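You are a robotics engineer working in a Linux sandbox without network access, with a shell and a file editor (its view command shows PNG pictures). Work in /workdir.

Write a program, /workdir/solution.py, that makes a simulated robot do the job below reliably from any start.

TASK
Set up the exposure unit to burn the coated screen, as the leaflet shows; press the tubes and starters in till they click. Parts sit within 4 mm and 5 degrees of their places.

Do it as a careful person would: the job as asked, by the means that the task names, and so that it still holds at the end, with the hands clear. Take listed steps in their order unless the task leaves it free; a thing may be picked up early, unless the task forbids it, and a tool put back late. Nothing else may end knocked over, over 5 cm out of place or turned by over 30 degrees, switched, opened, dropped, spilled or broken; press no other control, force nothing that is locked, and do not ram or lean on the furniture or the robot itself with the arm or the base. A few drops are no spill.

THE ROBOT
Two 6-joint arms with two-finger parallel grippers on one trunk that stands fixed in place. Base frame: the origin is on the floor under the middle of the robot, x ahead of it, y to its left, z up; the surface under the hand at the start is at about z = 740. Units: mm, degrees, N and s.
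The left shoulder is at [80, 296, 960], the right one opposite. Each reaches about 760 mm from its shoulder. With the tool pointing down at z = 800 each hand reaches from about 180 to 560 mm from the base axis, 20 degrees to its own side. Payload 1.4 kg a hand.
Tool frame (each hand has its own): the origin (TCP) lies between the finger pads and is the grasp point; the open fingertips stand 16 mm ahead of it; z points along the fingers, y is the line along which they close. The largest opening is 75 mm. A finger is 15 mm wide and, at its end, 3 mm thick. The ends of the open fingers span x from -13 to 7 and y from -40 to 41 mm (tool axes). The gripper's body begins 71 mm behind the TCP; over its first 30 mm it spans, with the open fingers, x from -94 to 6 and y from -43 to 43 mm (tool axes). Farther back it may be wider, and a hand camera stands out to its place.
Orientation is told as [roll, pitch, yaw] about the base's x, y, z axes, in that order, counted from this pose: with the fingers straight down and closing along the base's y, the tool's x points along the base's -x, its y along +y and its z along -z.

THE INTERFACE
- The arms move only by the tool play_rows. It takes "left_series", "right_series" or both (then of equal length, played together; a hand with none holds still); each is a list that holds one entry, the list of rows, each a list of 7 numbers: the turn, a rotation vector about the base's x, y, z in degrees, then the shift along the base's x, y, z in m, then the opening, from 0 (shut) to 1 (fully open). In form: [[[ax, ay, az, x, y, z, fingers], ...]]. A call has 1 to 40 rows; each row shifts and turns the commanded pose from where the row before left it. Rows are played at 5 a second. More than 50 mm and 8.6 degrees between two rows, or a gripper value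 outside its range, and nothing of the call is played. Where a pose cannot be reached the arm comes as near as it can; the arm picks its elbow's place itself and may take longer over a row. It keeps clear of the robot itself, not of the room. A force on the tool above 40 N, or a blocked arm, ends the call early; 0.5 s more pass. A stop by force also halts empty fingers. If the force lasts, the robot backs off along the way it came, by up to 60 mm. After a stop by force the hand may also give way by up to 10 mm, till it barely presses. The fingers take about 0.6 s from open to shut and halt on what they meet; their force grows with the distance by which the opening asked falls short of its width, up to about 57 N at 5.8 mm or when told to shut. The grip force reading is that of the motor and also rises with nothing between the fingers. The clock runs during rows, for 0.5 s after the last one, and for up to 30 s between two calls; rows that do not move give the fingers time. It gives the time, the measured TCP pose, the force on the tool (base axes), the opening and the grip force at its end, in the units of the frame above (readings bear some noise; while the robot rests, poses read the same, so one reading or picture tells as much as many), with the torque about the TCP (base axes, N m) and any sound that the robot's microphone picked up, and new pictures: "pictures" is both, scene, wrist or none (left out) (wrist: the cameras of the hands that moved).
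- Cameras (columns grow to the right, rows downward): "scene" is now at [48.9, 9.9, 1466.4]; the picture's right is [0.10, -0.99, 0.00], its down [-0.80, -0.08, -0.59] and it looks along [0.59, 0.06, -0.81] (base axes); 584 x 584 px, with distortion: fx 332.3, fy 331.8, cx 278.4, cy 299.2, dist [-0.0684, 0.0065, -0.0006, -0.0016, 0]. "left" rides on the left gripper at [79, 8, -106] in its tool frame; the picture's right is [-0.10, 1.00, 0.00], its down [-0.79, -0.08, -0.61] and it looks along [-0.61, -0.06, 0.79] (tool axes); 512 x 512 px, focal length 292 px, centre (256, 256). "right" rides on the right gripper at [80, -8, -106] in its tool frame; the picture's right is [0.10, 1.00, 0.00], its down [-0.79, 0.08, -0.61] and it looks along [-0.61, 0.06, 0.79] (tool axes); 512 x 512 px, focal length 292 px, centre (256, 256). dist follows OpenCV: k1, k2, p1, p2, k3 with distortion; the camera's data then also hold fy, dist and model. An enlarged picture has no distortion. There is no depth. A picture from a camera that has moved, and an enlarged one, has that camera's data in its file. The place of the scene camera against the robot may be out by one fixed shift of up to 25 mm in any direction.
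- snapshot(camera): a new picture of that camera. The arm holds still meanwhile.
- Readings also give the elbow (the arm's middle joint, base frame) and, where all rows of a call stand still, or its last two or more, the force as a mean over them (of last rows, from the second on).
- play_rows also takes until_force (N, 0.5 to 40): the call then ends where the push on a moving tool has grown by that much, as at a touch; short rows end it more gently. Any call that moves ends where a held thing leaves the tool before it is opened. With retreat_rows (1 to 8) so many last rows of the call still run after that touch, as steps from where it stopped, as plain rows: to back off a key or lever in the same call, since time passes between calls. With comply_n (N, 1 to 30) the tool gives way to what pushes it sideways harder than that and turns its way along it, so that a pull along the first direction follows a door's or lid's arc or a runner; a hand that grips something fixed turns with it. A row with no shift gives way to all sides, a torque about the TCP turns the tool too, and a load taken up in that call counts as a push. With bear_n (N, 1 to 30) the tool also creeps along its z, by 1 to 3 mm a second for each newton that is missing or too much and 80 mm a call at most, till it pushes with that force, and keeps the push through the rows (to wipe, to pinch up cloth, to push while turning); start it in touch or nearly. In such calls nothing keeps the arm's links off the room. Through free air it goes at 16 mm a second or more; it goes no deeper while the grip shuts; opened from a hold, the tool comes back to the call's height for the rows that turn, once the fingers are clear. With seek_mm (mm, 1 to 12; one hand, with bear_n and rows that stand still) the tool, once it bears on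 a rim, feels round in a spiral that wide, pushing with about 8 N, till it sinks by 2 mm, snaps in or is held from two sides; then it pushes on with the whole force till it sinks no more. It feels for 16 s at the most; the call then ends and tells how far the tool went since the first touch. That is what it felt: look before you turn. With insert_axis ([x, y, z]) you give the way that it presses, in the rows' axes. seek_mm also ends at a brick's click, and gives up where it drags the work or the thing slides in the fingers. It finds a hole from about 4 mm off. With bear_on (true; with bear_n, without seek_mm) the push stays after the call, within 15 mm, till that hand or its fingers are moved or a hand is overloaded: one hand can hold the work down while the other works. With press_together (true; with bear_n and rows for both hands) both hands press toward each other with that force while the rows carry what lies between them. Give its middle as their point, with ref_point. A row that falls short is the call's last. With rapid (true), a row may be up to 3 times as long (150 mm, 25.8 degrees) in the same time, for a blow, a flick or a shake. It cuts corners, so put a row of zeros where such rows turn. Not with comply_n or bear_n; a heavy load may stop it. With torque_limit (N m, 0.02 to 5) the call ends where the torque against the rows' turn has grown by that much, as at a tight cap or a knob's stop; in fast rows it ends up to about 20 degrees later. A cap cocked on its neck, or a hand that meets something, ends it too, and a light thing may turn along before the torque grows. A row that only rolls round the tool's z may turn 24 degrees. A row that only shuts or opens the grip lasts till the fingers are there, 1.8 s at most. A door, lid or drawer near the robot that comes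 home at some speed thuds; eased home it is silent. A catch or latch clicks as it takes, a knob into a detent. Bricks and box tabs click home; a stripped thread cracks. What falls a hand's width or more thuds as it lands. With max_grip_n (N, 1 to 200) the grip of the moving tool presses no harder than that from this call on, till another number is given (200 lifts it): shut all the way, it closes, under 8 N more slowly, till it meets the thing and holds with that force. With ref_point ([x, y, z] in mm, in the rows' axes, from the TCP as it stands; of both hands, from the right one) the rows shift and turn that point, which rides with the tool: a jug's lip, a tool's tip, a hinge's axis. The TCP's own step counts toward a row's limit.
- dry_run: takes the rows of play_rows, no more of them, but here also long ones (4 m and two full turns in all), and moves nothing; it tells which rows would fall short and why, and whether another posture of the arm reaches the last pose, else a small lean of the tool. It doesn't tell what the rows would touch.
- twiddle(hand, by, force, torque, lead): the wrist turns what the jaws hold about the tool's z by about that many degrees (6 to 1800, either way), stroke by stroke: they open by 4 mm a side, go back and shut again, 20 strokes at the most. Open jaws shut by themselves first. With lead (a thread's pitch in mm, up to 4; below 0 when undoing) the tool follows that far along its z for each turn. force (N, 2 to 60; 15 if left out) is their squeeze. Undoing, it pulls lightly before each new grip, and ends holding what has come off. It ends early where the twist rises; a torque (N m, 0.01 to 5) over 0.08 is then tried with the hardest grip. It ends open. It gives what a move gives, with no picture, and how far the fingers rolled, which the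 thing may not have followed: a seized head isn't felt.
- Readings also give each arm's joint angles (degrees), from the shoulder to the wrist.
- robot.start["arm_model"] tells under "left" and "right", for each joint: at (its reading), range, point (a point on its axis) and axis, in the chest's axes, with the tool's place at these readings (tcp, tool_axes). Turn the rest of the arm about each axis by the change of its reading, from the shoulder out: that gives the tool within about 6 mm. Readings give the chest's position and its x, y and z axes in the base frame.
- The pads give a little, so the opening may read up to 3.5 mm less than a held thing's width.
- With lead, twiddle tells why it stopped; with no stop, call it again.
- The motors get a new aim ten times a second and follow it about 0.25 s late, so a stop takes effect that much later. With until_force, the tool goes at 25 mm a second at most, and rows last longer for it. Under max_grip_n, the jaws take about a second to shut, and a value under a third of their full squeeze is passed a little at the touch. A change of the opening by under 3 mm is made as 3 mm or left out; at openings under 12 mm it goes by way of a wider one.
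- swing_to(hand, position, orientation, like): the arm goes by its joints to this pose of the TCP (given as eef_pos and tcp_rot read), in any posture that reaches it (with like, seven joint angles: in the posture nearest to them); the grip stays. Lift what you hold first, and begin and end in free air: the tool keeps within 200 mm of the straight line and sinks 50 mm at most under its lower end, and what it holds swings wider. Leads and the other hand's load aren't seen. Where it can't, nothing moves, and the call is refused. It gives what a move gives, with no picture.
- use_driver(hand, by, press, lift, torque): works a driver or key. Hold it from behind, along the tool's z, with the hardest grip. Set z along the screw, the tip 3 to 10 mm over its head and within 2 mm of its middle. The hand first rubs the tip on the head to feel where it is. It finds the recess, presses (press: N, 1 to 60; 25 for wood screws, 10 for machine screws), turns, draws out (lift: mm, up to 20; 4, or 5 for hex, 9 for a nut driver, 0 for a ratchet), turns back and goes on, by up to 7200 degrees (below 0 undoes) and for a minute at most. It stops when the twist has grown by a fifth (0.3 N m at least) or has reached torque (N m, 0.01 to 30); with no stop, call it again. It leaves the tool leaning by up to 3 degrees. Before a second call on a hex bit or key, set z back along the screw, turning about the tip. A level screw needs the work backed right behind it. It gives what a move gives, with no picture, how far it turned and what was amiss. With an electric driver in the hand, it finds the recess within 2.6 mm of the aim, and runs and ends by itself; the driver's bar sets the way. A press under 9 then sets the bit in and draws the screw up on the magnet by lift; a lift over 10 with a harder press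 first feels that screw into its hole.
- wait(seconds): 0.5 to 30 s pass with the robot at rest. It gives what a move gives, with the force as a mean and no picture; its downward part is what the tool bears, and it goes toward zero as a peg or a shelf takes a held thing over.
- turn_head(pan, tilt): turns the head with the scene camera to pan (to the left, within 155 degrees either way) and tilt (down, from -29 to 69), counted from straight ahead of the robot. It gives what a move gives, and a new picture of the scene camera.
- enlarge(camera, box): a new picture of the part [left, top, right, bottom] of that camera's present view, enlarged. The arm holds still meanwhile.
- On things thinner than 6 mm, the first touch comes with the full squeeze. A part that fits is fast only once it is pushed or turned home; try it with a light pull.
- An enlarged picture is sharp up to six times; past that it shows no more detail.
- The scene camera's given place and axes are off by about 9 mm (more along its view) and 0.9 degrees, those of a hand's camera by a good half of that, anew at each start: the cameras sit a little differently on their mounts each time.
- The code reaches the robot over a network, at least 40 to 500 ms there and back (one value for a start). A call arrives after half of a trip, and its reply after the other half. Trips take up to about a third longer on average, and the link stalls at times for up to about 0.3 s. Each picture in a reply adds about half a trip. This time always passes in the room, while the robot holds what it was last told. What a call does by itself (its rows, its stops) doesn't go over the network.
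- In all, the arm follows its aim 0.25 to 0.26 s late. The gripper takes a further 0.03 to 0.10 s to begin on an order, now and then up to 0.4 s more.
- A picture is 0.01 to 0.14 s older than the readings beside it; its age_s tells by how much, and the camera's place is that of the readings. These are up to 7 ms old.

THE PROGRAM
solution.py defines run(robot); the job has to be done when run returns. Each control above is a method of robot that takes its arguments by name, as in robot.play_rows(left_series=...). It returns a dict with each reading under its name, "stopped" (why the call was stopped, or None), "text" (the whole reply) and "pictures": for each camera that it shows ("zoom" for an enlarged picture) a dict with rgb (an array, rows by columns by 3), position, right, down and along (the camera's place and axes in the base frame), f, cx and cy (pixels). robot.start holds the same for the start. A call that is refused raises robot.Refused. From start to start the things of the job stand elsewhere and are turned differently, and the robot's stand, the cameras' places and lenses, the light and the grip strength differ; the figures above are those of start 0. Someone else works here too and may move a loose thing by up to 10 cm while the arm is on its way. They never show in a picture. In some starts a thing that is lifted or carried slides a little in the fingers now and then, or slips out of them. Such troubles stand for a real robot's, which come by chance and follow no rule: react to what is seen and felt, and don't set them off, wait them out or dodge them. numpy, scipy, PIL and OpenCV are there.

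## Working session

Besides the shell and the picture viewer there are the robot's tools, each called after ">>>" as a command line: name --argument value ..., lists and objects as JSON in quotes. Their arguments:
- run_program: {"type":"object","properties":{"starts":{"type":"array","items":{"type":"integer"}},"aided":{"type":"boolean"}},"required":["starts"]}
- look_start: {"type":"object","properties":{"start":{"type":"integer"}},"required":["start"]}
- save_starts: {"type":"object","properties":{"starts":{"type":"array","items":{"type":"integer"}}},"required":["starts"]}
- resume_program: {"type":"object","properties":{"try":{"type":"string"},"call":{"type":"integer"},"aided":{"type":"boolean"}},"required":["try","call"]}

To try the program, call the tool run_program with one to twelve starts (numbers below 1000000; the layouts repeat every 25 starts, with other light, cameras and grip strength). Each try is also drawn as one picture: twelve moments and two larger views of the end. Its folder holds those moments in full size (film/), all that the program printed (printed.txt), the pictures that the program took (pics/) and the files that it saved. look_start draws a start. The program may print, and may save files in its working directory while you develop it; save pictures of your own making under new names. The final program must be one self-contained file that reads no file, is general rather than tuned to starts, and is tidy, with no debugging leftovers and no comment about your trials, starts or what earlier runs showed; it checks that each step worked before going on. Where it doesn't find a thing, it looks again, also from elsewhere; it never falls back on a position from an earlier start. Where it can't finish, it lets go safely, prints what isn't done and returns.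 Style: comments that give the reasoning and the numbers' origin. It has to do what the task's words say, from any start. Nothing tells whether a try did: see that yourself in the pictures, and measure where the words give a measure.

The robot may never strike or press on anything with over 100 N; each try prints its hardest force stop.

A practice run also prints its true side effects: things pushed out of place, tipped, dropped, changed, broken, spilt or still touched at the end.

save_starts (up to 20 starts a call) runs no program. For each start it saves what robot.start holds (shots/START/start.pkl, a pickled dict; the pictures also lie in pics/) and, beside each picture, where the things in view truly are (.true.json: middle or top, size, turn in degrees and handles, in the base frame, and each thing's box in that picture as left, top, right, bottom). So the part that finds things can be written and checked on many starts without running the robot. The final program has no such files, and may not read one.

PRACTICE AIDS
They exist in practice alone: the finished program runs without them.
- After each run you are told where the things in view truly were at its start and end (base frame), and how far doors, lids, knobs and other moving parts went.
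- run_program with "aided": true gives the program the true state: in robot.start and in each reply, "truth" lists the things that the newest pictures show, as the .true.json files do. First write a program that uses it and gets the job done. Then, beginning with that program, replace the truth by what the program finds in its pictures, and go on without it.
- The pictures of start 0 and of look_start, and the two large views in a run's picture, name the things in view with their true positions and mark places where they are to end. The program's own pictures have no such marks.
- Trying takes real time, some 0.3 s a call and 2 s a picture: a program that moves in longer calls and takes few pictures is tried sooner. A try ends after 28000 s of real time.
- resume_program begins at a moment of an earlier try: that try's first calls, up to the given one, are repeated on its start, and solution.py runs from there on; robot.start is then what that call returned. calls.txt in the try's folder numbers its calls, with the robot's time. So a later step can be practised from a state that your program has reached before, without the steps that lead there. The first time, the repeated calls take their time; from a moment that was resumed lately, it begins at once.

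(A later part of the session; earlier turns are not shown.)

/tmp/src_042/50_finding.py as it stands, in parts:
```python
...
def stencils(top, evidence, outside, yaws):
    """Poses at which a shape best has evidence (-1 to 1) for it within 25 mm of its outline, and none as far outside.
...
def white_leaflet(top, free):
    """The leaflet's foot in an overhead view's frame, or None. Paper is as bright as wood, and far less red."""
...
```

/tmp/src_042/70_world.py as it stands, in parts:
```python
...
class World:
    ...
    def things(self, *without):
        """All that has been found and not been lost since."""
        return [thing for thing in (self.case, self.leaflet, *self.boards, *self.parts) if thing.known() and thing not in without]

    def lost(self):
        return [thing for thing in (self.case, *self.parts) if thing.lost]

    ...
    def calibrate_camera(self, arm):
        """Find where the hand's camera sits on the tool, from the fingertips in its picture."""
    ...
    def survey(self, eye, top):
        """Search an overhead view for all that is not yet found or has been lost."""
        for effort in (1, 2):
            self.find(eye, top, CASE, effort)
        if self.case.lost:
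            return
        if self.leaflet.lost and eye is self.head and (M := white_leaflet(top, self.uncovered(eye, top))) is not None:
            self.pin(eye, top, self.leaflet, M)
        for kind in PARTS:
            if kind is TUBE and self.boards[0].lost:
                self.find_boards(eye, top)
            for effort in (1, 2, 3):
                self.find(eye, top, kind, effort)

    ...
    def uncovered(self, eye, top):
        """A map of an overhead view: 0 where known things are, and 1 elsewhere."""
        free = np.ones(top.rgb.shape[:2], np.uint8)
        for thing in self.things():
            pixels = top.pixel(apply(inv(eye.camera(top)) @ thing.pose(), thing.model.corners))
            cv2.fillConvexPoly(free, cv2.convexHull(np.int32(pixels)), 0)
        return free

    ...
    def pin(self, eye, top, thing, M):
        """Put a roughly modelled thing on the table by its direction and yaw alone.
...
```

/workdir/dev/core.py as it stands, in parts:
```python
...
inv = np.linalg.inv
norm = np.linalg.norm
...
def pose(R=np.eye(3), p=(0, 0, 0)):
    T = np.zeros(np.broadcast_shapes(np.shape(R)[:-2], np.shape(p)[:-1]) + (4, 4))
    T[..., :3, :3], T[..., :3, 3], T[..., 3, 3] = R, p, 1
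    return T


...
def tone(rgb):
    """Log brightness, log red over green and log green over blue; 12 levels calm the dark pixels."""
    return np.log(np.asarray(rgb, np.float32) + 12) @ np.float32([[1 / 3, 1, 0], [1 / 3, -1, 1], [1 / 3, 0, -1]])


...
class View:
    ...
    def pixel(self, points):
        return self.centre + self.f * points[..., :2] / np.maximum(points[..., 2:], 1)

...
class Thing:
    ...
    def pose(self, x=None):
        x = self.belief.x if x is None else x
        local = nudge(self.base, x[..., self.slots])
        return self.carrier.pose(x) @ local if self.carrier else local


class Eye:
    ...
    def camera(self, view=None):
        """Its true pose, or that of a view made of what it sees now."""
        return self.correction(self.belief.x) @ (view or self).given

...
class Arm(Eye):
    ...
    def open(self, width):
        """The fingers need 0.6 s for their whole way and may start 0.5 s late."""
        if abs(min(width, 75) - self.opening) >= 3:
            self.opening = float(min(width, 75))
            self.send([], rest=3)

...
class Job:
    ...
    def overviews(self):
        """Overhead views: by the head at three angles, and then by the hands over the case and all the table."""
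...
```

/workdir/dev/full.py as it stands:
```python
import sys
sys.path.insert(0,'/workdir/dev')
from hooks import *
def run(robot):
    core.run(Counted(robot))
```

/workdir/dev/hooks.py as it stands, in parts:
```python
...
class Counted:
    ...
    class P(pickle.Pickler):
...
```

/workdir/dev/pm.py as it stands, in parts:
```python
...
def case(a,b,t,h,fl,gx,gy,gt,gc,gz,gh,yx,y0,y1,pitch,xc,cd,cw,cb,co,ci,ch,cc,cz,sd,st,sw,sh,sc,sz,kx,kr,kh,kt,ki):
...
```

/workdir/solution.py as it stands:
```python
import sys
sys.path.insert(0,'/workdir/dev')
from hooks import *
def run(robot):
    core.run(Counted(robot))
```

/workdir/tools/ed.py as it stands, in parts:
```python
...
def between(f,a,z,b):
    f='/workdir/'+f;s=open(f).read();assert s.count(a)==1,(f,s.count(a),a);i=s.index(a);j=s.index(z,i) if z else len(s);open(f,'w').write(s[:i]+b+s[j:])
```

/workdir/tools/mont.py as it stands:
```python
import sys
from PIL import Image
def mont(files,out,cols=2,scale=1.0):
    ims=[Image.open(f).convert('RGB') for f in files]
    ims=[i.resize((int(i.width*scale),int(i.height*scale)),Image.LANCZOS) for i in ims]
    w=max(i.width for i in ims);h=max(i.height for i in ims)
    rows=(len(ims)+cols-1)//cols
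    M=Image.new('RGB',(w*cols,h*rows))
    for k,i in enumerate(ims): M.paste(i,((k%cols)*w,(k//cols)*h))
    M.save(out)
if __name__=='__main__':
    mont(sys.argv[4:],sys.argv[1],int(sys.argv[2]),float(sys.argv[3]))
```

View /workdir/runs/046_start61/ov/001.jpg

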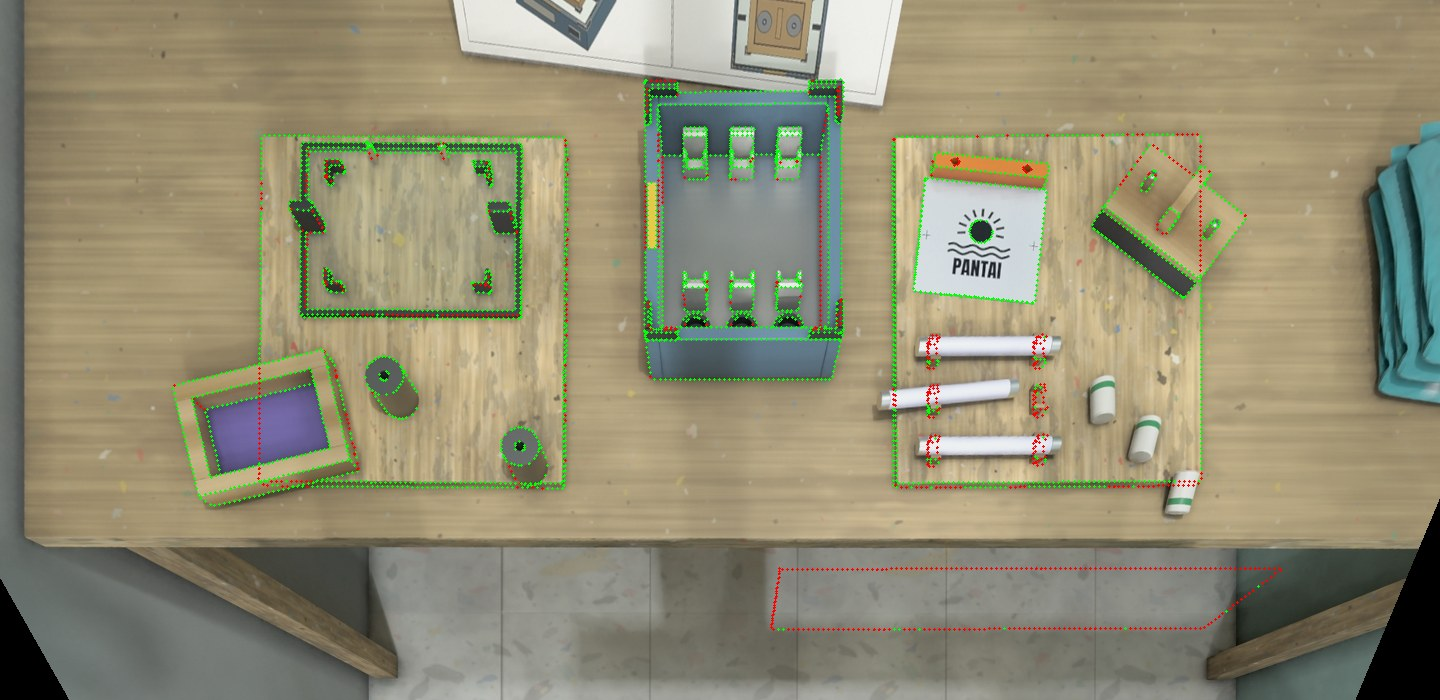

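```bash
cd /workdir && cat src/50_finding.py; grep -n -i -A8 "leaflet" src/30_shapes.py src/35_kinds.py | head -60; cat tools/find3.py; ls shots | tr '\n' ' '
```

```text
# ------------------------------------------------------------------------------------------------
# Finding things anywhere on the table, in a picture that is redrawn as if taken straight down.
# ------------------------------------------------------------------------------------------------

STRAIGHT_DOWN = np.c_[-Y, -X, -Z]  # the axes of the redrawn picture
BACKDROP = Model([(block(-4000, 4000, -4000, 4000, 2000, 2001), 'room')])  # of no particular colour


def overhead(views, camera, region):
    """One view, at 1 mm a pixel, of the region (x0, x1, y0, y1) from views taken at one true camera pose.

    The first view is the whole picture; the others are enlargements, each with its own exposure.
    """
    x0, x1, y0, y1 = region
    eye = camera[:3, 3]
    f, size = eye[2] - TABLE, (int(y1 - y0), int(x1 - x0))
    centre = np.array([y1 - eye[1], x1 - eye[0]])
    to_rays = camera[:3, :3].T @ STRAIGHT_DOWN @ np.array([[1, 0, -centre[0]], [0, 1, -centre[1]], [0, 0, f]])
    total, shares, whole = 0, 0, None
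    for view in views:
        warp = np.array([[view.f, 0, view.centre[0]], [0, view.f, view.centre[1]], [0, 0, 1]]) @ to_rays
        feather = np.float32(np.outer(*(np.hanning(n) for n in view.size[::-1])))
        rgb, share = (cv2.warpPerspective(image, warp, size, flags=cv2.INTER_LINEAR | cv2.WARP_INVERSE_MAP)
                      for image in (np.float32(view.rgb), feather))
        if whole is None:
            whole, share = rgb, share * 1e-4
        elif share.max() > .01:
            rgb *= whole[share > .01].mean(0) / rgb[share > .01].mean(0)
        total, shares = total + rgb * share[..., None], shares + share[..., None]
    rgb = np.uint8(np.clip(total / np.maximum(shares, 1e-12), 0, 255))
    right, down, along, position = (views[0].given @ inv(camera) @ pose(STRAIGHT_DOWN, eye))[:3].T
    return View(dict(rgb=rgb, f=f, cx=centre[0] + .5, cy=centre[1] + .5, position=position, right=right, down=down, along=along))


def scan(top, model, rests, behind):
    """The likeliest poses of a model in an overhead view's frame; rests are its poses at x = y = 0.

    Seen straight down, a thing that slides over the table keeps its outline, but for the way its
    upright sides show. So one outline serves for a patch of some 350 mm.
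    """
    scale = int(np.clip(model.radius / 15, 2, 6))  # larger things leave more slack between two yaws
    to_camera, found = inv(pose(STRAIGHT_DOWN, (0, 0, TABLE + top.f))), []
    patches = np.ceil(top.size / 350).astype(int)
    half = (top.size / patches / scale / 2).astype(int) + 1
    for index in np.ndindex(*patches):
        middle = (np.array(index) + .5) * top.size / patches
        best, which = np.zeros(2 * half[::-1], np.float32), np.zeros(2 * half[::-1], int)
        for k, rest in enumerate(rests):
            M = to_camera @ rest
            M[:2, 3] = (middle - top.centre) * M[2, 3] / top.f
            points, normals, pairs, weights = top.samples(model, M, behind, 2 * scale)
            corners = np.round((top.pixel(apply(M, points)) + .5) / scale - .5).astype(int) - half
            scores = np.zeros_like(best)
            for corner, pair, direction, weight in zip(corners, pairs.T, sorted_direction(normals), weights):
                edges = top.response(scale, *pair, direction)
                (left, up), (right, down) = np.maximum(corner, 0), np.minimum(corner + 2 * half, edges.shape[::-1])
                scores[up - corner[1]:down - corner[1], left - corner[0]:right - corner[0]] += \
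                    edges[up:down, left:right] * np.float32(weight / weights.sum())
            which[scores > best] = k
            best = np.maximum(best, scores)
        peaks = np.argwhere((best >= cv2.dilate(best, np.ones((9, 9), np.uint8))) & (best > .2))
        for row, column in peaks:
            M = to_camera @ rests[which[row, column]]
            M[:2, 3] = (middle + (np.array([column, row]) - half) * scale - top.centre) * M[2, 3] / top.f
            found.append((best[row, column], M))
    top.maps.clear()
    return [M for _, M in sorted(found, key=lambda entry: -entry[0])]


def stencils(top, evidence, outside, yaws):
    """Poses at which a shape best has evidence (-1 to 1) for it within 25 mm of its outline, and none as far outside.

    outside(u, v) is the distance from the shape, with u to the right and v toward the robot. Each
    pose comes with the share of full marks that it got, and lies 300 mm to the side of the others.
    """
    evidence = cv2.resize(np.float32(evidence), None, fx=.5, fy=.5, interpolation=cv2.INTER_AREA)
    u, v = np.meshgrid(*[np.arange(-120, 121) * 2] * 2)
    scores = []
    for c, s in zip(np.cos(np.radians(yaws)), np.sin(np.radians(yaws))):
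        distance = outside(c * u - s * v, s * u + c * v)
        marks = np.float32(-np.sign(distance) * (np.abs(distance) < 25))
        scores.append(cv2.filter2D(evidence, -1, marks / np.abs(marks).sum(), borderType=cv2.BORDER_CONSTANT))
    scores = np.array(scores)
    while True:
        k, row, column = np.unravel_index(scores.argmax(), scores.shape)
        middle = 2 * np.array([column, row]) + .5 - top.centre
        yield pose(STRAIGHT_DOWN.T, (*middle, top.f)) @ turn(Z, yaws[k] - 90), scores.max()
        scores[:, :, max(column - 150, 0):column + 150] = 0


def grained_boards(top, free):
    """The left and right board in an overhead view's frame. Their grain runs across the table's."""
    brightness = cv2.GaussianBlur(np.ascontiguousarray(tone(top.rgb)[..., 0]), (0, 0), 1.2)
    grain = np.float32(cv2.medianBlur(np.uint8(np.clip(np.abs(cv2.Sobel(brightness, -1, 1, 0)) * 1500, 0, 255)), 7))
    level = 2.5 * np.percentile(grain, 25) + 1  # a quarter of the view is surely bare table
    # A board is 300 by 340 mm; with their blur and shadow its sides seem 11 mm farther out.
    found = stencils(top, free * np.clip(grain / level - 1, -1, 1),
                     lambda u, v: np.maximum(np.abs(u) - 163, np.abs(v) - 173), np.arange(-12, 13))
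    return sorted((shift(*-M[:2, 3] * 9 / top.f) @ M for M, _ in itertools.islice(found, 2)), key=lambda M: M[0, 3])


def white_leaflet(top, free):
    """The leaflet's foot in an overhead view's frame, or None. Paper is as bright as wood, and far less red."""
    tones = tone(top.smooth)
    tones -= np.median(tones, (0, 1))
    paper = np.where((tones[..., 0] > -.2) & (tones[..., 1:].sum(2) < -.25), 1, -1)
    before_robot = np.abs(np.arange(top.size[0]) - top.size[0] / 2) < 500  # laundry lies farther out
    M, score = next(stencils(top, free * paper * before_robot,
                             lambda u, v: np.where(v > -60, np.maximum(np.abs(u) - 218, v), 99), np.arange(-30, 31, 2)))
    return M if score > .35 else None
src/30_shapes.py:84:def leaflet_solids():
src/30_shapes.py:85:    """The foot of the leaflet, which leans back, and the room that it takes up with its stand."""
src/30_shapes.py-86-    return [(prism('x', -215, 215, [(0, 0), (3, 0), (23, 100), (20, 100)]), 'white'),
src/30_shapes.py-87-            (prism('x', -215, 215, [(20, 100), (23, 100), (63, 300), (60, 300)]), 'hand'),
src/30_shapes.py-88-            (block(-220, 220, -5, 150, 0, 300), 'clear')]
src/30_shapes.py-89-
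src/30_shapes.py-90-
src/30_shapes.py-91-# A finger as (z, x of its slanting back edge, thickness) in the tool's frame; its straight edge is at x = 6.5.
src/30_shapes.py-92-FINGER = np.array([(16, -7, 2.7), (8, -14, 4.3), (-2, -23, 5.9), (-14, -38, 8.7), (-28, -58, 14.8),
src/30_shapes.py-93-                   (-42, -78, 23), (-55, -97, 31), (-71, -97, 31)])
--
src/35_kinds.py:51:LEAFLET = Kind('leaflet', leaflet_solids(), [])
src/35_kinds.py-52-BOARD, LAMP_BOARD = Kind('board', board_solids(), []), Kind('lamp board', lamp_board_solids(), [])
src/35_kinds.py-53-TUBE = Kind('tube', tube_solids(), [(shift(z=8) @ LYING, 180)], np.r_[SPINS, SPINS @ FLIPPED],
src/35_kinds.py-54-            grips([(0, 0, 0), (0, 0, -25), (0, 0, 25)], X, Y, 16, (5.5, 3.5))[::2], entry=17.3, squeeze=30, clicks=True)
src/35_kinds.py-55-STARTER = Kind('starter', starter_solids(), [(shift(z=18), 0), (shift(z=10.5) @ LYING, 360), (shift(z=18) @ FLIPPED, 0)],
src/35_kinds.py-56-               SPINS, grips([(0, 0, 8), (0, 0, 2)], Z, Y, 21, (8, 5), AROUND)[::2]
src/35_kinds.py-57-               + grips([(0, 0, 0)], X, Z, 36, (5,), (0,), cost=2), entry=9, squeeze=40, clicks=True)
src/35_kinds.py-58-GLASS = Kind('glass', glass_solids(), [(LEVEL, 360)], entry=9,
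src/35_kinds.py-59-             ways=[way for x in (-93.7, 93.7) for way in grips([(x, 0, 19)], Z, X, 21.5, (12, 9))
--
src/35_kinds.py:75:# The leaflet's steps: what goes in, on what, and where on that.
src/35_kinds.py-76-STEPS = ([(TUBE, CASE, shift(TUBE_X, y, 28) @ LYING) for y in ROWS]
src/35_kinds.py-77-         + [(STARTER, CASE, shift(SOCKET_X, y, 30)) for y in ROWS]
src/35_kinds.py-78-         + [(GLASS, CASE, shift(z=56)), (FILM, GLASS, shift(0, 12, 4)), (SCREEN, GLASS, shift(0, -2, 4.6)),
src/35_kinds.py-79-            (PAD, SCREEN, shift(z=1.6))] + [(WEIGHT, PAD, shift(x, 0, 42.8)) for x in (-37, 37)])
src/35_kinds.py-80-
src/35_kinds.py-81-
src/35_kinds.py-82-def displacement(kind, A, B, axes=(1, 1, 1)):
src/35_kinds.py-83-    """How far, along these axes, the corners of a thing at A are from where they would be at B."""
import sys;sys.path.insert(0,'/workdir/tools')
from fake import *
_loc=core.locate;F=[]
def loc(*a): f=_loc(*a);F.append(f);return f
core.locate=loc
_learn=World.learn;R=[]
def learn(w,eye,view,th,fit): R.append((th,fit.score,E[0]));return _learn(w,eye,view,th,fit)
World.learn=learn
_find=World.find;E=[0]
def find(w,eye,top,kind,e): E[0]=e;_find(w,eye,top,kind,e)
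World.find=find
for n in map(int,sys.argv[1:]):
    w=world(n);R.clear();t0=time.time();w.survey(w.head,w.top);o=[]
    for th,sc,e in R:
        name=NAMES.get(th.kind.name,th.kind.name);P=th.pose()
        T=min((t for t in w.truth if t['name'].endswith(name)),key=lambda t:norm(P[:2,3]-t['centre'][:2]));d=norm(P[:2,3]-T['centre'][:2])
        tilt=angle_between(P[:3,2],Z)
        if e>1 or sc<.78 or d>35 or (not th.kind.round and abs(tilt-T['tilt'])>3): o.append('%s e%d %.2f d%.0f tilt %.0f/%d'%(th.kind.name,e,sc,d,tilt,T['tilt']))
    print(n,'%.0fs'%(time.time()-t0),'LOST',[t.kind.name for t in w.lost()],' | '.join(o),flush=True)
0 1 10 11 12 13 14 2 3 4 5 6 7 8 9 
```

```bash
cd /workdir && cat tools/fake.py; ls dev tools; ls data 2>/dev/null | head -30; df -h . | tail -1; cat src/40_vision.py
```

```text
import sys;sys.path.insert(0,'/workdir/dev')
from dbg import *
import core
NAMES=dict(glass='plate',film='positive')
class Fake:
    def __init__(s,n):
        s.start=pickle.load(open(f'/workdir/shots/{n}/start.pkl','rb'));s.L=pickle.load(open(f'/workdir/runs/008_start{n}/log.pkl','rb'))
        s.truth=pickle.load(open(f'/workdir/runs/008_start{n}/truth.pkl','rb'))+[t for t in json.load(open(f'/workdir/shots/{n}/pics/000_scene.true.json'))['things']]
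def world(n):
    r=Fake(n);w=World(r)
    for a in w.arms: a.note(dict(r.L[0]['read'],text=''))
    V=[View(e['pic']) for e in r.L if e['name'] in('scene','tile')];w.head.given=V[0].given
    w.top=overhead(V,V[0].given,REGION);w.head.picture=lambda p,m:pick(r,w,p);w.truth=r.truth
    return w
def pick(r,w,p):
    c=p.mean(0)
    if np.ptp(p,axis=0).max()>290: return w.top
    e=min((e for e in r.L if e['name'].startswith('z_')),key=lambda e:norm(e['truth']['centre']-c))
    return View(e['pic']) if norm(e['truth']['centre']-c)<50 else w.top
dev:
__pycache__
armdata.pkl
case_cal.pkl
core.py
dbg.py
drop.py
ex.py
exp.py
full.py
hooks.py
kin.py
pm.py
res.py
vis.py
w0.pkl
w1.pkl
w11.pkl
w12.pkl
w13.pkl
w14.pkl
w2.pkl
w3.pkl
w4.pkl
w5.pkl
w7.pkl
w8.pkl

tools:
arm1.py
arm2.py
arm3.py
arm4.py
b.sh
board1.py
body.py
brief.py
build.py
cal.py
cal1.py
cal2.py
ck.py
ed.py
fake.py
feas.py
film1.py
find1.py
find2.py
find3.py
fing.py
g2.py
g3.py
g4.py
g5.py
grain.py
grid.py
lay.py
lay2.py
lint.py
map.py
mont.py
plan1.py
pushes.py
reach.py
rect.py
rect2.py
refit.py
scores.py
show.sh
showlog.py
slides.py
snaps.py
stiff.py
top.py
w1.py
why.py
why2.py
widths.py
/dev/vda        252G  9.0G   73G  12% /
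# ------------------------------------------------------------------------------------------------
# Vision: a model's pose in a camera's frame is found by laying its edges on those of the picture.
# ------------------------------------------------------------------------------------------------

def tone(rgb):
    """Log brightness, log red over green and log green over blue; 12 levels calm the dark pixels."""
    return np.log(np.asarray(rgb, np.float32) + 12) @ np.float32([[1 / 3, 1, 0], [1 / 3, -1, 1], [1 / 3, 0, -1]])


# For each pair of materials: the step of tone that their edge should show, in units of its spread.
# Where that is under 1.3 the step may have either sign, and any change of brightness will do.
_TONES = tone([colour for colour, _, _ in MATERIALS.values()])
_VARIANCES = np.square([(brightness, .07 * hue, .1 * hue) for _, brightness, hue in MATERIALS.values()])
STEP_SPREAD = np.sqrt(_VARIANCES[:, None] + _VARIANCES[None])
STEP = (_TONES[:, None] - _TONES[None]) / STEP_SPREAD
CONTRAST = norm(STEP, axis=2)
SIGNED = CONTRAST > 1.3
DIRECTIONS = 24  # into which edges are sorted for the coarse search


def sorted_direction(normals):
    return np.round(heading(normals) * DIRECTIONS / 360).astype(int) % DIRECTIONS


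class View:
    """A picture without distortion. `given` is the camera's pose as the robot tells it."""

    def __init__(self, picture):
        self.rgb, self.f, self.size = picture['rgb'], picture['f'], np.array(picture['rgb'].shape[1::-1])
        self.centre = np.array([picture['cx'], picture['cy']]) - .5  # pixels' middles at whole numbers
        if 'dist' in picture:
            lens, ideal = (np.array([[self.f, 0, self.centre[0]], [0, fy, self.centre[1]], [0, 0, 1]])
                           for fy in (picture['fy'], self.f))
            self.rgb = cv2.undistort(self.rgb, lens, np.array(picture['dist'], float), None, ideal)
        self.smooth = cv2.GaussianBlur(self.rgb.astype(np.float32), (0, 0), .8)
        u, _, v = np.linalg.svd(np.c_[picture['right'], picture['down'], picture['along']])
        self.given = pose(u @ v, picture['position'])
        self.maps = {}

    def pixel(self, points):
        return self.centre + self.f * points[..., :2] / np.maximum(points[..., 2:], 1)

    def ray(self, pixels):
        return unit(np.c_[(pixels - self.centre) / self.f, np.ones(len(pixels))])

    def linearise(self, M, points):
        """The pixels of a model's points at pose M, and how they move as M is nudged."""
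        arms = points @ M[:3, :3].T
        seen = arms + M[:3, 3]
        moves = np.concatenate([np.broadcast_to(np.eye(3), (len(points), 3, 3)),
                                np.radians(1) * np.cross(np.eye(3), arms[:, None])], 1)
        slopes = (moves[..., :2] - moves[..., 2:] * (seen[:, :2] / seen[:, 2:])[:, None]) / seen[:, 2, None, None]
        return self.pixel(seen), self.f * slopes.transpose(0, 2, 1)

    def samples(self, model, M, others, spacing):
        """Points on the model's visible edges, some pixels apart, with what lies on either side."""
        eye = inv(M)[:3, 3]
        facing = np.einsum('ekj,ej->ek', model.normals, eye - model.edges[:, 0]) > 0
        crease = facing.all(1) & (model.normals.prod(1).sum(1) < .75)  # a gentler one does not show
        ends = apply(M, model.edges)
        edge = np.flatnonzero(((facing.sum(1) == 1) | crease) & (ends[..., 2].max(1) > 25))
        lengths = np.minimum(norm(np.diff(self.pixel(ends[edge]), axis=1)[:, 0], axis=1), 1500) / spacing
        counts = np.diff(np.floor(np.r_[0, np.cumsum(lengths)] + .5)).astype(int)
        edge = np.repeat(edge, counts)
        part = (np.arange(len(edge)) - np.repeat(np.cumsum(counts) - counts, counts) + .5) / np.repeat(counts, counts)
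        along = model.edges[edge, 1] - model.edges[edge, 0]
        points = model.edges[edge, 0] + along * part[:, None]
        seen = apply(M, points)
        pixels = self.pixel(seen)
        bodies = [(model, M), *others]
        keep = np.flatnonzero((seen[:, 2] > 25) & (pixels > 3).all(1) & (pixels < self.size - 4).all(1))
        keep = keep[cast(bodies, unit(seen[keep]))[0] > norm(seen[keep], axis=1) - .5]
        edge, along, points, pixels = edge[keep], along[keep], points[keep], pixels[keep]
        normals = unit(self.pixel(apply(M, points + .1 * unit(along))) - pixels + 1e-12)[:, ::-1] * (-1, 1)
        rays = self.ray(np.vstack([pixels + 1.5 * normals, pixels - 1.5 * normals]))
        _, body, stuff, faces = cast(bodies, rays)
        sights = rays @ self.given[:3, :3].T
        ground = self.given[:2, 3] + sights[:, :2] * (TABLE - self.given[2, 3]) / np.minimum(sights[:, 2:], -1e-6)
        stuff[(body < 0) & (np.abs(ground - (600, 0)) > (400, 750)).any(1)] = MATERIAL['room']
        # Bare metal looks brown where it mirrors the table, and grey where it mirrors the room.
        rising = (rays - 2 * faces * (rays * faces).sum(1, keepdims=True)) @ self.given[2, :3] > -.1
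        for brown, grey in (('mirror', 'steel'), ('cap', 'chrome')):
            stuff[(stuff == MATERIAL[brown]) & rising] = MATERIAL[grey]
        stuff, faces = stuff.reshape(2, -1), faces.reshape(2, -1, 3)
        own = (body == 0).reshape(2, -1).any(0)  # else the edge is that of something in front
        keep = own & ((stuff[0] != stuff[1]) | (faces.prod(0).sum(1) < .75))
        # A rounded edge shows a little inside the sharp one, and as a crease it is blurred.
        both, radius = model.normals[edge].sum(1), model.rounding[edge]
        outward = unit(np.cross(along, eye - points))
        outward *= np.sign((outward * both).sum(1, keepdims=True))
        points = points + radius[:, None] * (np.where(crease[edge, None], unit(both), outward) - both)
        weights = np.clip(CONTRAST[stuff[0], stuff[1]] / 3, .2, 1) * np.where(crease[edge] & (radius > 0), .5, 1)
        # Long edges of one direction must not outvote the few that fix a tube's place along itself.
        direction = sorted_direction(normals) % (DIRECTIONS // 2)
        weights *= np.minimum(1, .2 * keep.sum() / np.bincount(direction, keep)[direction].clip(1))
        normals = normals * np.where(stuff[0] < stuff[1], -1, 1)[:, None]
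        return points[keep], normals[keep], np.sort(stuff, 0)[::-1, keep], weights[keep]

    def peaks(self, pixels, normals, pairs, reach):
        """How well the picture's edges along each normal suit the pair of materials, and where they lie."""
        steps = np.arange(-reach - 3, reach + 4)
        lines = pixels[:, None] + steps[:, None] * normals[:, None]
        sideways = normals[:, None, ::-1] * (1.5, -1.5)
        colours = sum(cv2.remap(self.smooth, np.float32(lines + k * sideways), None, cv2.INTER_LINEAR,
                                borderMode=cv2.BORDER_REPLICATE) for k in (-1, 0, 1)) / 3
        slopes = norm(colours[:, 2:] - colours[:, :-2], axis=2)
        before, slope, after = slopes[:, 1:-3], slopes[:, 2:-2], slopes[:, 3:-1]
        peak = (slope >= before) & (slope > after)
        places = steps[3:-3] + peak * .5 * (before - after) / np.minimum(before - 2 * slope + after, -1e-6)
        strength = np.tanh(slope / (colours[:, 3:-3].mean(2) + 25) / .16)  # a step of a sixth is a clear edge
        tones, pairs = tone(colours), tuple(pairs)
        step = (tones[:, 5:-1] - tones[:, 1:-5]) / STEP_SPREAD[pairs][:, None]
        alike = (step * STEP[pairs][:, None]).sum(2) / (norm(step, axis=2) * CONTRAST[pairs][:, None] + 1e-6)
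        return peak * strength * np.where(SIGNED[pairs][:, None], np.clip((alike - .15) / .5, 0, 1), 1), places

    def response(self, scale, first, second, direction):
        """A shrunk map, 0 to 1, of the edges between two materials that run in one direction."""
        key = scale, first, second, direction
        if scale not in self.maps:
            tones = tone(cv2.resize(self.smooth, None, fx=1 / scale, fy=1 / scale, interpolation=cv2.INTER_AREA))
            self.maps[scale] = [cv2.Sobel(tones, -1, dx, 1 - dx) / 4 for dx in (1, 0)]
        pair = first, second
        if key[:3] not in self.maps:
            # Full marks go to 0.4 of the expected step, or to a change of brightness by a quarter.
            gauge = STEP[pair] / STEP_SPREAD[pair] / CONTRAST[pair] ** 2 / .4 if SIGNED[pair] else X / .25
            self.maps[key[:3]] = [slope @ np.float32(gauge) for slope in self.maps[scale]]
        if key not in self.maps:
            dx, dy = self.maps[key[:3]]
            c, s = np.float32([f(direction * 2 * np.pi / DIRECTIONS) for f in (np.cos, np.sin)])
            across = dx * c + dy * s
            sharp = np.clip((across if SIGNED[pair] else np.abs(across)) - 1.2 * np.abs(dy * c - dx * s), 0, 1)
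            self.maps[key] = .3 * sharp + .7 * cv2.blur(cv2.dilate(sharp, np.ones((3, 3), np.uint8)), (3, 3))
        return self.maps[key]


class Fit:
    """A pose M in the camera's frame; score is the share of the model's edges that the picture bears out.

    info and pull are the normal equations of the picture alone, for a step from M.
    """

    def __init__(self, M, score=0., count=0, info=None, pull=None):
        self.M, self.score, self.count, self.info, self.pull = M, score, count, info, pull


def search(view, model, M, root, others, tries=120):
    """Likely poses around M, best first; root @ root.T is the covariance of M.

    Shapes of the outline are drawn at random, and each is slid over the picture as a whole.
    """
    points, normals, pairs, weights = view.samples(model, M, others, 6)
    if len(points) < 12:
        return
    few = np.linspace(0, len(points) - 1, min(len(points), 220)).astype(int)
    points, normals, pairs, weights = points[few], normals[few], pairs[:, few], np.float32(weights[few])
    slopes = view.linearise(M, points)[1] @ root
    slide = slopes.mean(0)
    cov = slide @ slide.T + np.eye(2) / 2
    gain = slide.T @ inv(cov)
    reshape = np.eye(6) - gain @ slide
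    bend = np.sqrt((np.einsum('ni,nij->nj', normals, slopes @ reshape) ** 2).sum(1).mean())
    span = 2.7 * np.sqrt(cov.diagonal().max())
    scale = int(np.clip(np.ceil(max(span / 30, bend / 2.5)), 2, 6))
    r = int(min(span / scale + 1, 45))
    keys, which = np.unique(np.c_[pairs.T, sorted_direction(normals)], axis=0, return_inverse=True)
    maps = np.stack([view.response(scale, *key) for key in keys])
    border, last = 2 * r + 1, np.array(maps.shape[:0:-1])
    padded = np.pad(maps, ((0, 0), (border, border), (border, border)), constant_values=.25)
    windows = sliding_window_view(padded, (border, border), axis=(1, 2))
    slides = np.stack(np.meshgrid(*[np.arange(-r, r + 1) * scale] * 2), -1)
    unlikely = np.einsum('abi,ij,abj->ab', slides, inv(cov), slides)
    random, found = np.random.default_rng(0), []
    tries = int(np.clip(tries * (bend / scale / 2) ** 2, 4, tries))
    for k in range(tries * 3 // 2):
        z = reshape @ random.normal(size=6)
        z = 1.2 * z * (k > 0) if k < tries else found[k % 3][1] + .4 * z  # the last third polish the best
        pixels = view.pixel(apply(nudge(M, root @ z), points))
        cells = np.clip(np.round((pixels + .5) / scale - .5).astype(int), -r - 1, last + r) + r + 1
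        scores = np.tensordot(weights / weights.sum(), windows[which.ravel(), cells[:, 1], cells[:, 0]], 1)
        scores = scores - .006 * (unlikely + z @ z)
        best = np.unravel_index(scores.argmax(), scores.shape)
        found.append((scores[best], z, gain @ slides[best], pixels + slides[best]))
        found.sort(key=lambda entry: -entry[0])
    given = []
    for _, z, extra, pixels in found:
        if all(np.abs(pixels - other).max() > 3 * scale for other in given):
            given.append(pixels)
            z = z + extra
            for _ in range(2):
                now, slopes = view.linearise(nudge(M, root @ z), points)
                A = (slopes @ root).reshape(-1, 6)
                z = z + np.linalg.solve(A.T @ A + np.eye(6) * len(points) * .05, A.T @ (pixels - now).ravel())
            yield nudge(M, root @ z), scale


def refine(view, model, M, expected, root, others, reaches, spacing=5):
    """Pull the model's edges onto the picture's, looking so many pixels to either side."""
    for reach in reaches:
        points, normals, pairs, weights = view.samples(model, M, others, spacing)
        if len(points) < 12:
            return Fit(M)
        start, rows = view.pixel(apply(M, points)), np.arange(len(points))
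        strengths, places = view.peaks(start, normals, pairs, reach)
        for tolerance in np.geomspace(reach / 1.6, max(reach / 5, .7), 5):
            pixels, slopes = view.linearise(M, points)
            slopes = np.einsum('ni,nij->nj', normals, slopes)
            misses = places - ((pixels - start) * normals).sum(1)[:, None]
            likely = strengths * np.exp(-.5 * (misses / tolerance) ** 2)
            best = likely.argmax(1)
            trusted = slopes * (likely[rows, best] * weights / (2 * tolerance) ** 2)[:, None]
            info = trusted.T @ slopes
            pull = trusted.T @ misses[rows, best] + info @ gap(M, expected)
            M = nudge(expected, root @ np.linalg.solve(root.T @ info @ root + np.eye(6), root.T @ pull))
    score = (strengths * np.exp(-.5 * (misses / 1.2) ** 2)).max(1) @ weights / weights.sum()
    return Fit(M, score, len(points), info, pull - info @ gap(M, expected))


def locate(view, model, expected, cov, others=(), starts=3):
    """The best fit of a model that is expected at a pose with that covariance."""
    root = np.linalg.cholesky(cov + 1e-6 * np.eye(6))
    fits = [refine(view, model, M, expected, root, others, (2 * scale + 1, 4), 7)
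            for _, (M, scale) in zip(range(starts), search(view, model, expected, root, others))]
    best = max(fits, key=lambda fit: fit.score, default=Fit(expected))
    return refine(view, model, best.M, expected, root, others, (4, 3))
```

```bash
cd /workdir && cat > /tmp/e.py <<'EOF'
import sys;sys.path.insert(0,"/workdir/tools");from ed import *
between('src/50_finding.py','def white_leaflet(top, free):',None,'''def white_leaflet(top, free, case):
    """The leaflet's foot in an overhead view's frame, or None. Paper is as bright as wood, and far less red."""
    tones = tone(top.smooth)
    tones -= np.median(tones, (0, 1))
    paper = np.where((tones[..., 0] > -.2) & (tones[..., 1:].sum(2) < -.25), 1, -1)
    (column, row), (rows, columns) = top.pixel(case[:3, 3]), np.indices(free.shape)
    behind_case = (rows < row) & (np.abs(columns - column) < 500)  # a pale floor or laundry is much like paper
    M, score = next(stencils(top, free * paper * behind_case,
                             lambda u, v: np.where(v > -60, np.maximum(np.abs(u) - 218, v), 99), np.arange(-30, 31, 2)))
    return M if score > .35 else None
''')
sub('src/70_world.py','''        if self.leaflet.lost and eye is self.head and (M := white_leaflet(top, self.uncovered(eye, top))) is not None:
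            self.pin(eye, top, self.leaflet, M)
''','''        if self.leaflet.lost and eye is self.head:
            M = white_leaflet(top, self.uncovered(eye, top), inv(eye.camera(top)) @ self.case.pose())
            if M is not None:
                self.pin(eye, top, self.leaflet, M)
''')
EOF
python /tmp/e.py && python tools/build.py && cat > dev/surv.py <<'EOF'
import sys;sys.path.insert(0,'/workdir/dev')
import hooks,core
from hooks import *
S=[];_st=core.stencils
def st(*a):
    for M,s in _st(*a): S.append(round(float(s),2));yield M,s
core.stencils=st
def run(robot):
    robot=Counted(robot);job=Job(robot);w=job.world
    for arm in w.arms: w.calibrate_camera(arm)
    eye,top=next(job.overviews());truth=robot.snapshot(camera='scene')['truth']
    pickle.dump((top.rgb,top.f,top.centre,top.given),open('top.pkl','wb'))
    w.survey(eye,top);o=[];off=None
    for th in w.things(w.leaflet):
        name={'glass':'plate','film':'positive','board':'glass board'}.get(th.kind.name,th.kind.name);P=th.pose()
        C=[t for t in truth if t['name'].endswith(name)]
        if not C: o.append(name+'?');continue
        T=min(C,key=lambda t:norm(P[:2,3]-t['centre'][:2]));d=P[:2,3]-T['centre'][:2]
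        if off is None: off=d
        if norm(d-off)>14: o.append('%s d%.0f'%(name,norm(d-off)))
    L=w.leaflet
    open('survey.txt','w').write(' '.join(map(str,['stencils',S,'leaflet',None if L.lost else (L.pose()[:2,3]-w.case.pose()[:2,3]).round(),'LOST',[t.kind.name for t in w.lost()],*o]))+'\n')
EOF
cp dev/surv.py solution.py
```

```text
1953 lines
```

>>> run_program --starts '[61,100,101,102]' --aided true

```text
start 61: the program ran to its end; ended at 35 s after 27 calls; force stops 0; side effects: none; picture: runs/047_start61/film.png
truly, at the start (base frame, mm): exposure case middle [627.0, -7.0, 772.0], turned -180.0 degrees; glass plate middle [652.0, 316.0, 764.0], turned -90.0 degrees; film positive middle [650.0, -243.0, 755.0], turned -96.0 degrees; coated screen middle [453.0, 454.0, 759.0], turned -76.0 degrees; pressure pad middle [651.0, -419.0, 772.0], turned -127.0 degrees; steel weight middle [487.0, 327.0, 767.0], turned -177.0 degrees; steel weight middle [421.0, 200.0, 767.0], turned -97.0 degrees; lamp tube middle [436.0, -247.0, 761.0], turned -90.0 degrees; lamp starter middle [443.0, -399.0, 759.0], turned 75.0 degrees; lamp tube middle [485.0, -208.0, 760.0], turned -83.0 degrees; lamp starter middle [393.0, -438.0, 755.0], turned 168.0 degrees; lamp tube middle [532.0, -246.0, 761.0], turned -90.0 degrees; lamp starter middle [480.0, -358.0, 759.0], turned 90.0 degrees; lamp board middle [577.0, -311.0, 750.0], turned -90.0 degrees; glass board middle [577.0, 317.0, 744.0], turned -90.0 degrees
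truly, at the end (base frame, mm): exposure case middle [627.0, -7.0, 772.0], turned -180.0 degrees; glass plate middle [652.0, 316.0, 764.0], turned -90.0 degrees; film positive middle [650.0, -243.0, 755.0], turned -96.0 degrees; coated screen middle [453.0, 454.0, 759.0], turned -76.0 degrees; pressure pad middle [651.0, -419.0, 772.0], turned -127.0 degrees; steel weight middle [487.0, 327.0, 767.0], turned -177.0 degrees; steel weight middle [421.0, 200.0, 767.0], turned -97.0 degrees; lamp tube middle [436.0, -247.0, 761.0], turned -90.0 degrees; lamp starter middle [443.0, -399.0, 759.0], turned 75.0 degrees; lamp tube middle [485.0, -208.0, 760.0], turned -83.0 degrees; lamp starter middle [393.0, -438.0, 755.0], turned 168.0 degrees; lamp tube middle [532.0, -246.0, 761.0], turned -90.0 degrees; lamp starter middle [480.0, -358.0, 759.0], turned 90.0 degrees

start 100: the program ran to its end; ended at 28 s after 27 calls; force stops 0; side effects: none; picture: runs/047_start100/film.png
truly, at the start (base frame, mm): exposure case middle [482.0, 80.0, 772.0], turned -161.0 degrees; glass plate middle [542.0, 378.0, 764.0], turned -81.0 degrees; film positive middle [558.0, -153.0, 755.0], turned -71.0 degrees; coated screen middle [361.0, 467.0, 759.0], turned -94.0 degrees; pressure pad middle [647.0, -349.0, 771.0], turned -160.0 degrees; steel weight middle [377.0, 355.0, 767.0], turned 18.0 degrees; steel weight middle [309.0, 309.0, 767.0], turned -22.0 degrees; lamp tube middle [324.0, -205.0, 761.0], turned -89.0 degrees; lamp starter middle [303.0, -395.0, 759.0], turned -23.0 degrees; lamp tube middle [372.0, -204.0, 761.0], turned -89.0 degrees; lamp starter middle [403.0, -432.0, 755.0], turned -117.0 degrees; lamp tube middle [328.0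, -304.0, 757.0], turned 176.0 degrees; lamp starter middle [488.0, -304.0, 759.0], turned -102.0 degrees; lamp board middle [465.0, -268.0, 750.0], turned -89.0 degrees; glass board middle [457.0, 415.0, 744.0], turned -94.0 degrees; folded teal t-shirt middle [505.0, -679.0, 792.0], turned -90.0 degrees
truly, at the end (base frame, mm): exposure case middle [482.0, 80.0, 772.0], turned -161.0 degrees; glass plate middle [542.0, 378.0, 764.0], turned -81.0 degrees; film positive middle [558.0, -153.0, 755.0], turned -71.0 degrees; coated screen middle [361.0, 467.0, 759.0], turned -94.0 degrees; pressure pad middle [647.0, -349.0, 771.0], turned -160.0 degrees; steel weight middle [377.0, 355.0, 767.0], turned 18.0 degrees; steel weight middle [309.0, 309.0, 767.0], turned -22.0 degrees; lamp tube middle [324.0, -205.0, 761.0], turned -89.0 degrees; lamp starter middle [303.0, -395.0, 759.0], turned -23.0 degrees; lamp tube middle [372.0, -204.0, 761.0], turned -89.0 degrees; lamp starter middle [403.0, -432.0, 755.0], turned -117.0 degrees; lamp tube middle [328.0, -304.0, 757.0], turned 176.0 degrees; lamp starter middle [488.0, -304.0, 759.0], turned -102.0 degrees

start 101: the program ran to its end; ended at 34 s after 27 calls; force stops 0; side effects: none; picture: runs/047_start101/film.png
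truly, at the start (base frame, mm): exposure case middle [474.0, -16.0, 772.0], turned -16.0 degrees; glass plate middle [544.0, 308.0, 764.0], turned -88.0 degrees; film positive middle [579.0, -224.0, 755.0], turned 173.0 degrees; coated screen middle [363.0, 426.0, 759.0], turned 178.0 degrees; pressure pad middle [600.0, -438.0, 772.0], turned -148.0 degrees; steel weight middle [311.0, 208.0, 767.0], turned -141.0 degrees; steel weight middle [371.0, 179.0, 767.0], turned 159.0 degrees; lamp tube middle [337.0, -255.0, 761.0], turned -91.0 degrees; lamp starter middle [431.0, -274.0, 759.0], turned 68.0 degrees; lamp tube middle [385.0, -256.0, 761.0], turned -91.0 degrees; lamp starter middle [406.0, -557.0, 750.0], turned -82.0 degrees; lamp tube middle [508.0, -452.0, 757.0], turned 91.0 degrees; lamp starter middle [361.0, -458.0, 759.0], turned 14.0 degrees; lamp board middle [477.0, -322.0, 750.0], turned -91.0 degrees; glass board middle [469.0, 306.0, 744.0], turned -88.0 degrees
truly, at the end (base frame, mm): exposure case middle [474.0, -16.0, 772.0], turned -16.0 degrees; glass plate middle [544.0, 308.0, 764.0], turned -88.0 degrees; film positive middle [579.0, -224.0, 755.0], turned 173.0 degrees; coated screen middle [363.0, 426.0, 759.0], turned 178.0 degrees; pressure pad middle [600.0, -438.0, 772.0], turned -148.0 degrees; steel weight middle [311.0, 208.0, 767.0], turned -141.0 degrees; steel weight middle [371.0, 179.0, 767.0], turned 159.0 degrees; lamp tube middle [337.0, -255.0, 761.0], turned -91.0 degrees; lamp starter middle [431.0, -274.0, 759.0], turned 68.0 degrees; lamp tube middle [385.0, -256.0, 761.0], turned -91.0 degrees; lamp starter middle [406.0, -557.0, 750.0], turned -82.0 degrees; lamp tube middle [508.0, -452.0, 757.0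], turned 91.0 degrees; lamp starter middle [361.0, -458.0, 759.0], turned 14.0 degrees

start 102: the program ran to its end; ended at 45 s after 28 calls; force stops 0; side effects: none; picture: runs/047_start102/film.png
truly, at the start (base frame, mm): exposure case middle [492.0, 116.0, 772.0], turned 150.0 degrees; glass plate middle [621.0, 473.0, 764.0], turned 155.0 degrees; film positive middle [563.0, -170.0, 755.0], turned -90.0 degrees; coated screen middle [347.0, 504.0, 759.0], turned 102.0 degrees; pressure pad middle [682.0, -324.0, 770.0], turned 141.0 degrees; steel weight middle [419.0, 307.0, 767.0], turned -83.0 degrees; steel weight middle [295.0, 316.0, 767.0], turned -62.0 degrees; lamp tube middle [344.0, -178.0, 761.0], turned -90.0 degrees; lamp starter middle [465.0, -217.0, 759.0], turned 62.0 degrees; lamp tube middle [392.0, -179.0, 761.0], turned -90.0 degrees; lamp starter middle [403.0, -380.0, 759.0], turned 171.0 degrees; lamp tube middle [508.0, -315.0, 757.0], turned -118.0 degrees; lamp starter middle [423.0, -319.0, 759.0], turned -9.0 degrees; glass board middle [454.0, 438.0, 744.0], turned -89.0 degrees; lamp board middle [484.0, -244.0, 750.0], turned -90.0 degrees; folded teal t-shirt middle [505.0, -629.0, 792.0], turned -90.0 degrees
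truly, at the end (base frame, mm): exposure case middle [492.0, 116.0, 772.0], turned 150.0 degrees; glass plate middle [621.0, 473.0, 764.0], turned 155.0 degrees; film positive middle [563.0, -170.0, 755.0], turned -90.0 degrees; coated screen middle [347.0, 504.0, 759.0], turned 102.0 degrees; pressure pad middle [682.0, -324.0, 770.0], turned 141.0 degrees; steel weight middle [419.0, 307.0, 767.0], turned -83.0 degrees; steel weight middle [295.0, 316.0, 767.0], turned -62.0 degrees; lamp tube middle [344.0, -178.0, 761.0], turned -90.0 degrees; lamp starter middle [465.0, -217.0, 759.0], turned 62.0 degrees; lamp tube middle [392.0, -179.0, 761.0], turned -90.0 degrees; lamp starter middle [403.0, -380.0, 759.0], turned 171.0 degrees; lamp tube middle [508.0, -315.0, 757.0], turned -118.0 degrees; lamp starter middle [423.0, -319.0, 759.0], turned -9.0 degrees
```

```bash
cd /workdir; for d in runs/047*; do echo -n "$d "; cat $d/survey.txt; done; python tools/mont.py v/a.png 2 0.5 runs/047_start*/ov/001.jpg; python tools/mont.py v/b.png 2 0.5 runs/038_start36/ov/001.jpg runs/046_start86/ov/001.jpg runs/038_start50/ov/001.jpg runs/038_start51/ov/001.jpg
```

```text
runs/047_start100 stencils [0.9, 0.49, 0.39] leaflet [212. -23.] LOST [] glass board? lamp board?
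runs/047_start101 stencils [0.88, 0.39, 0.36] leaflet [258. -63.] LOST [] glass board? lamp board?
runs/047_start102 stencils [0.87, 0.42, 0.27] leaflet [234.  12.] LOST [] glass board? lamp board? weight d15
runs/047_start61 stencils [0.66, 0.45, 0.42] leaflet [187.  72.] LOST [] glass board? lamp board?Traceback (most recent call last):
  File "/workdir/tools/mont.py", line 12, in <module>
    mont(sys.argv[4:],sys.argv[1],int(sys.argv[2]),float(sys.argv[3]))
    ~~~~^^^^^^^^^^^^^^^^^^^^^^^^^^^^^^^^^^^^^^^^^^^^^^^^^^^^^^^^^^^^^^
  File "/workdir/tools/mont.py", line 4, in mont
    ims=[Image.open(f).convert('RGB') for f in files]
         ~~~~~~~~~~^^^
    fp = builtins.open(filename, "rb")
FileNotFoundError: [Errno 2] No such file or directory: 'runs/038_start50/ov/001.jpg'
```

View /workdir/v/a.png

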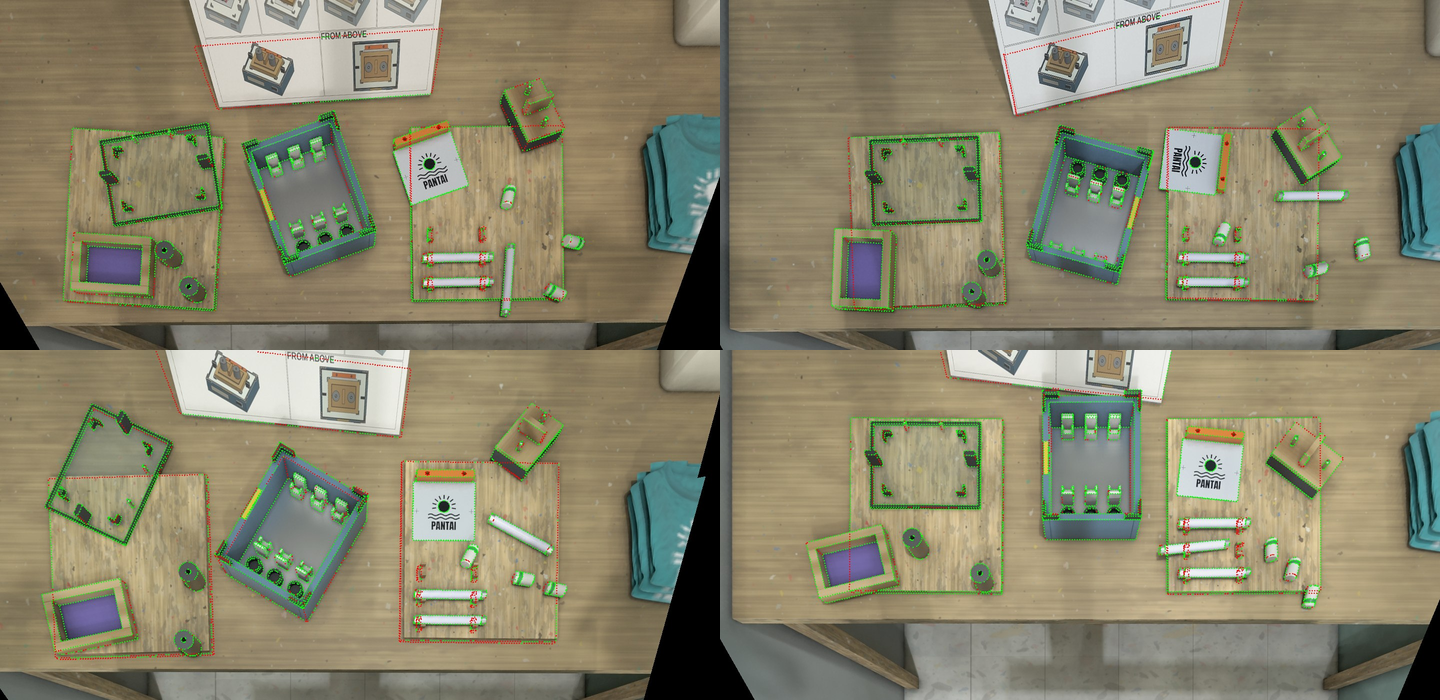

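```bash
cd /workdir && sed -i "s/\['truth'\]$/['truth']/" dev/surv.py && printf '# v048\n' | cat - dev/full.py > solution.py
```

```text
(no output)
```

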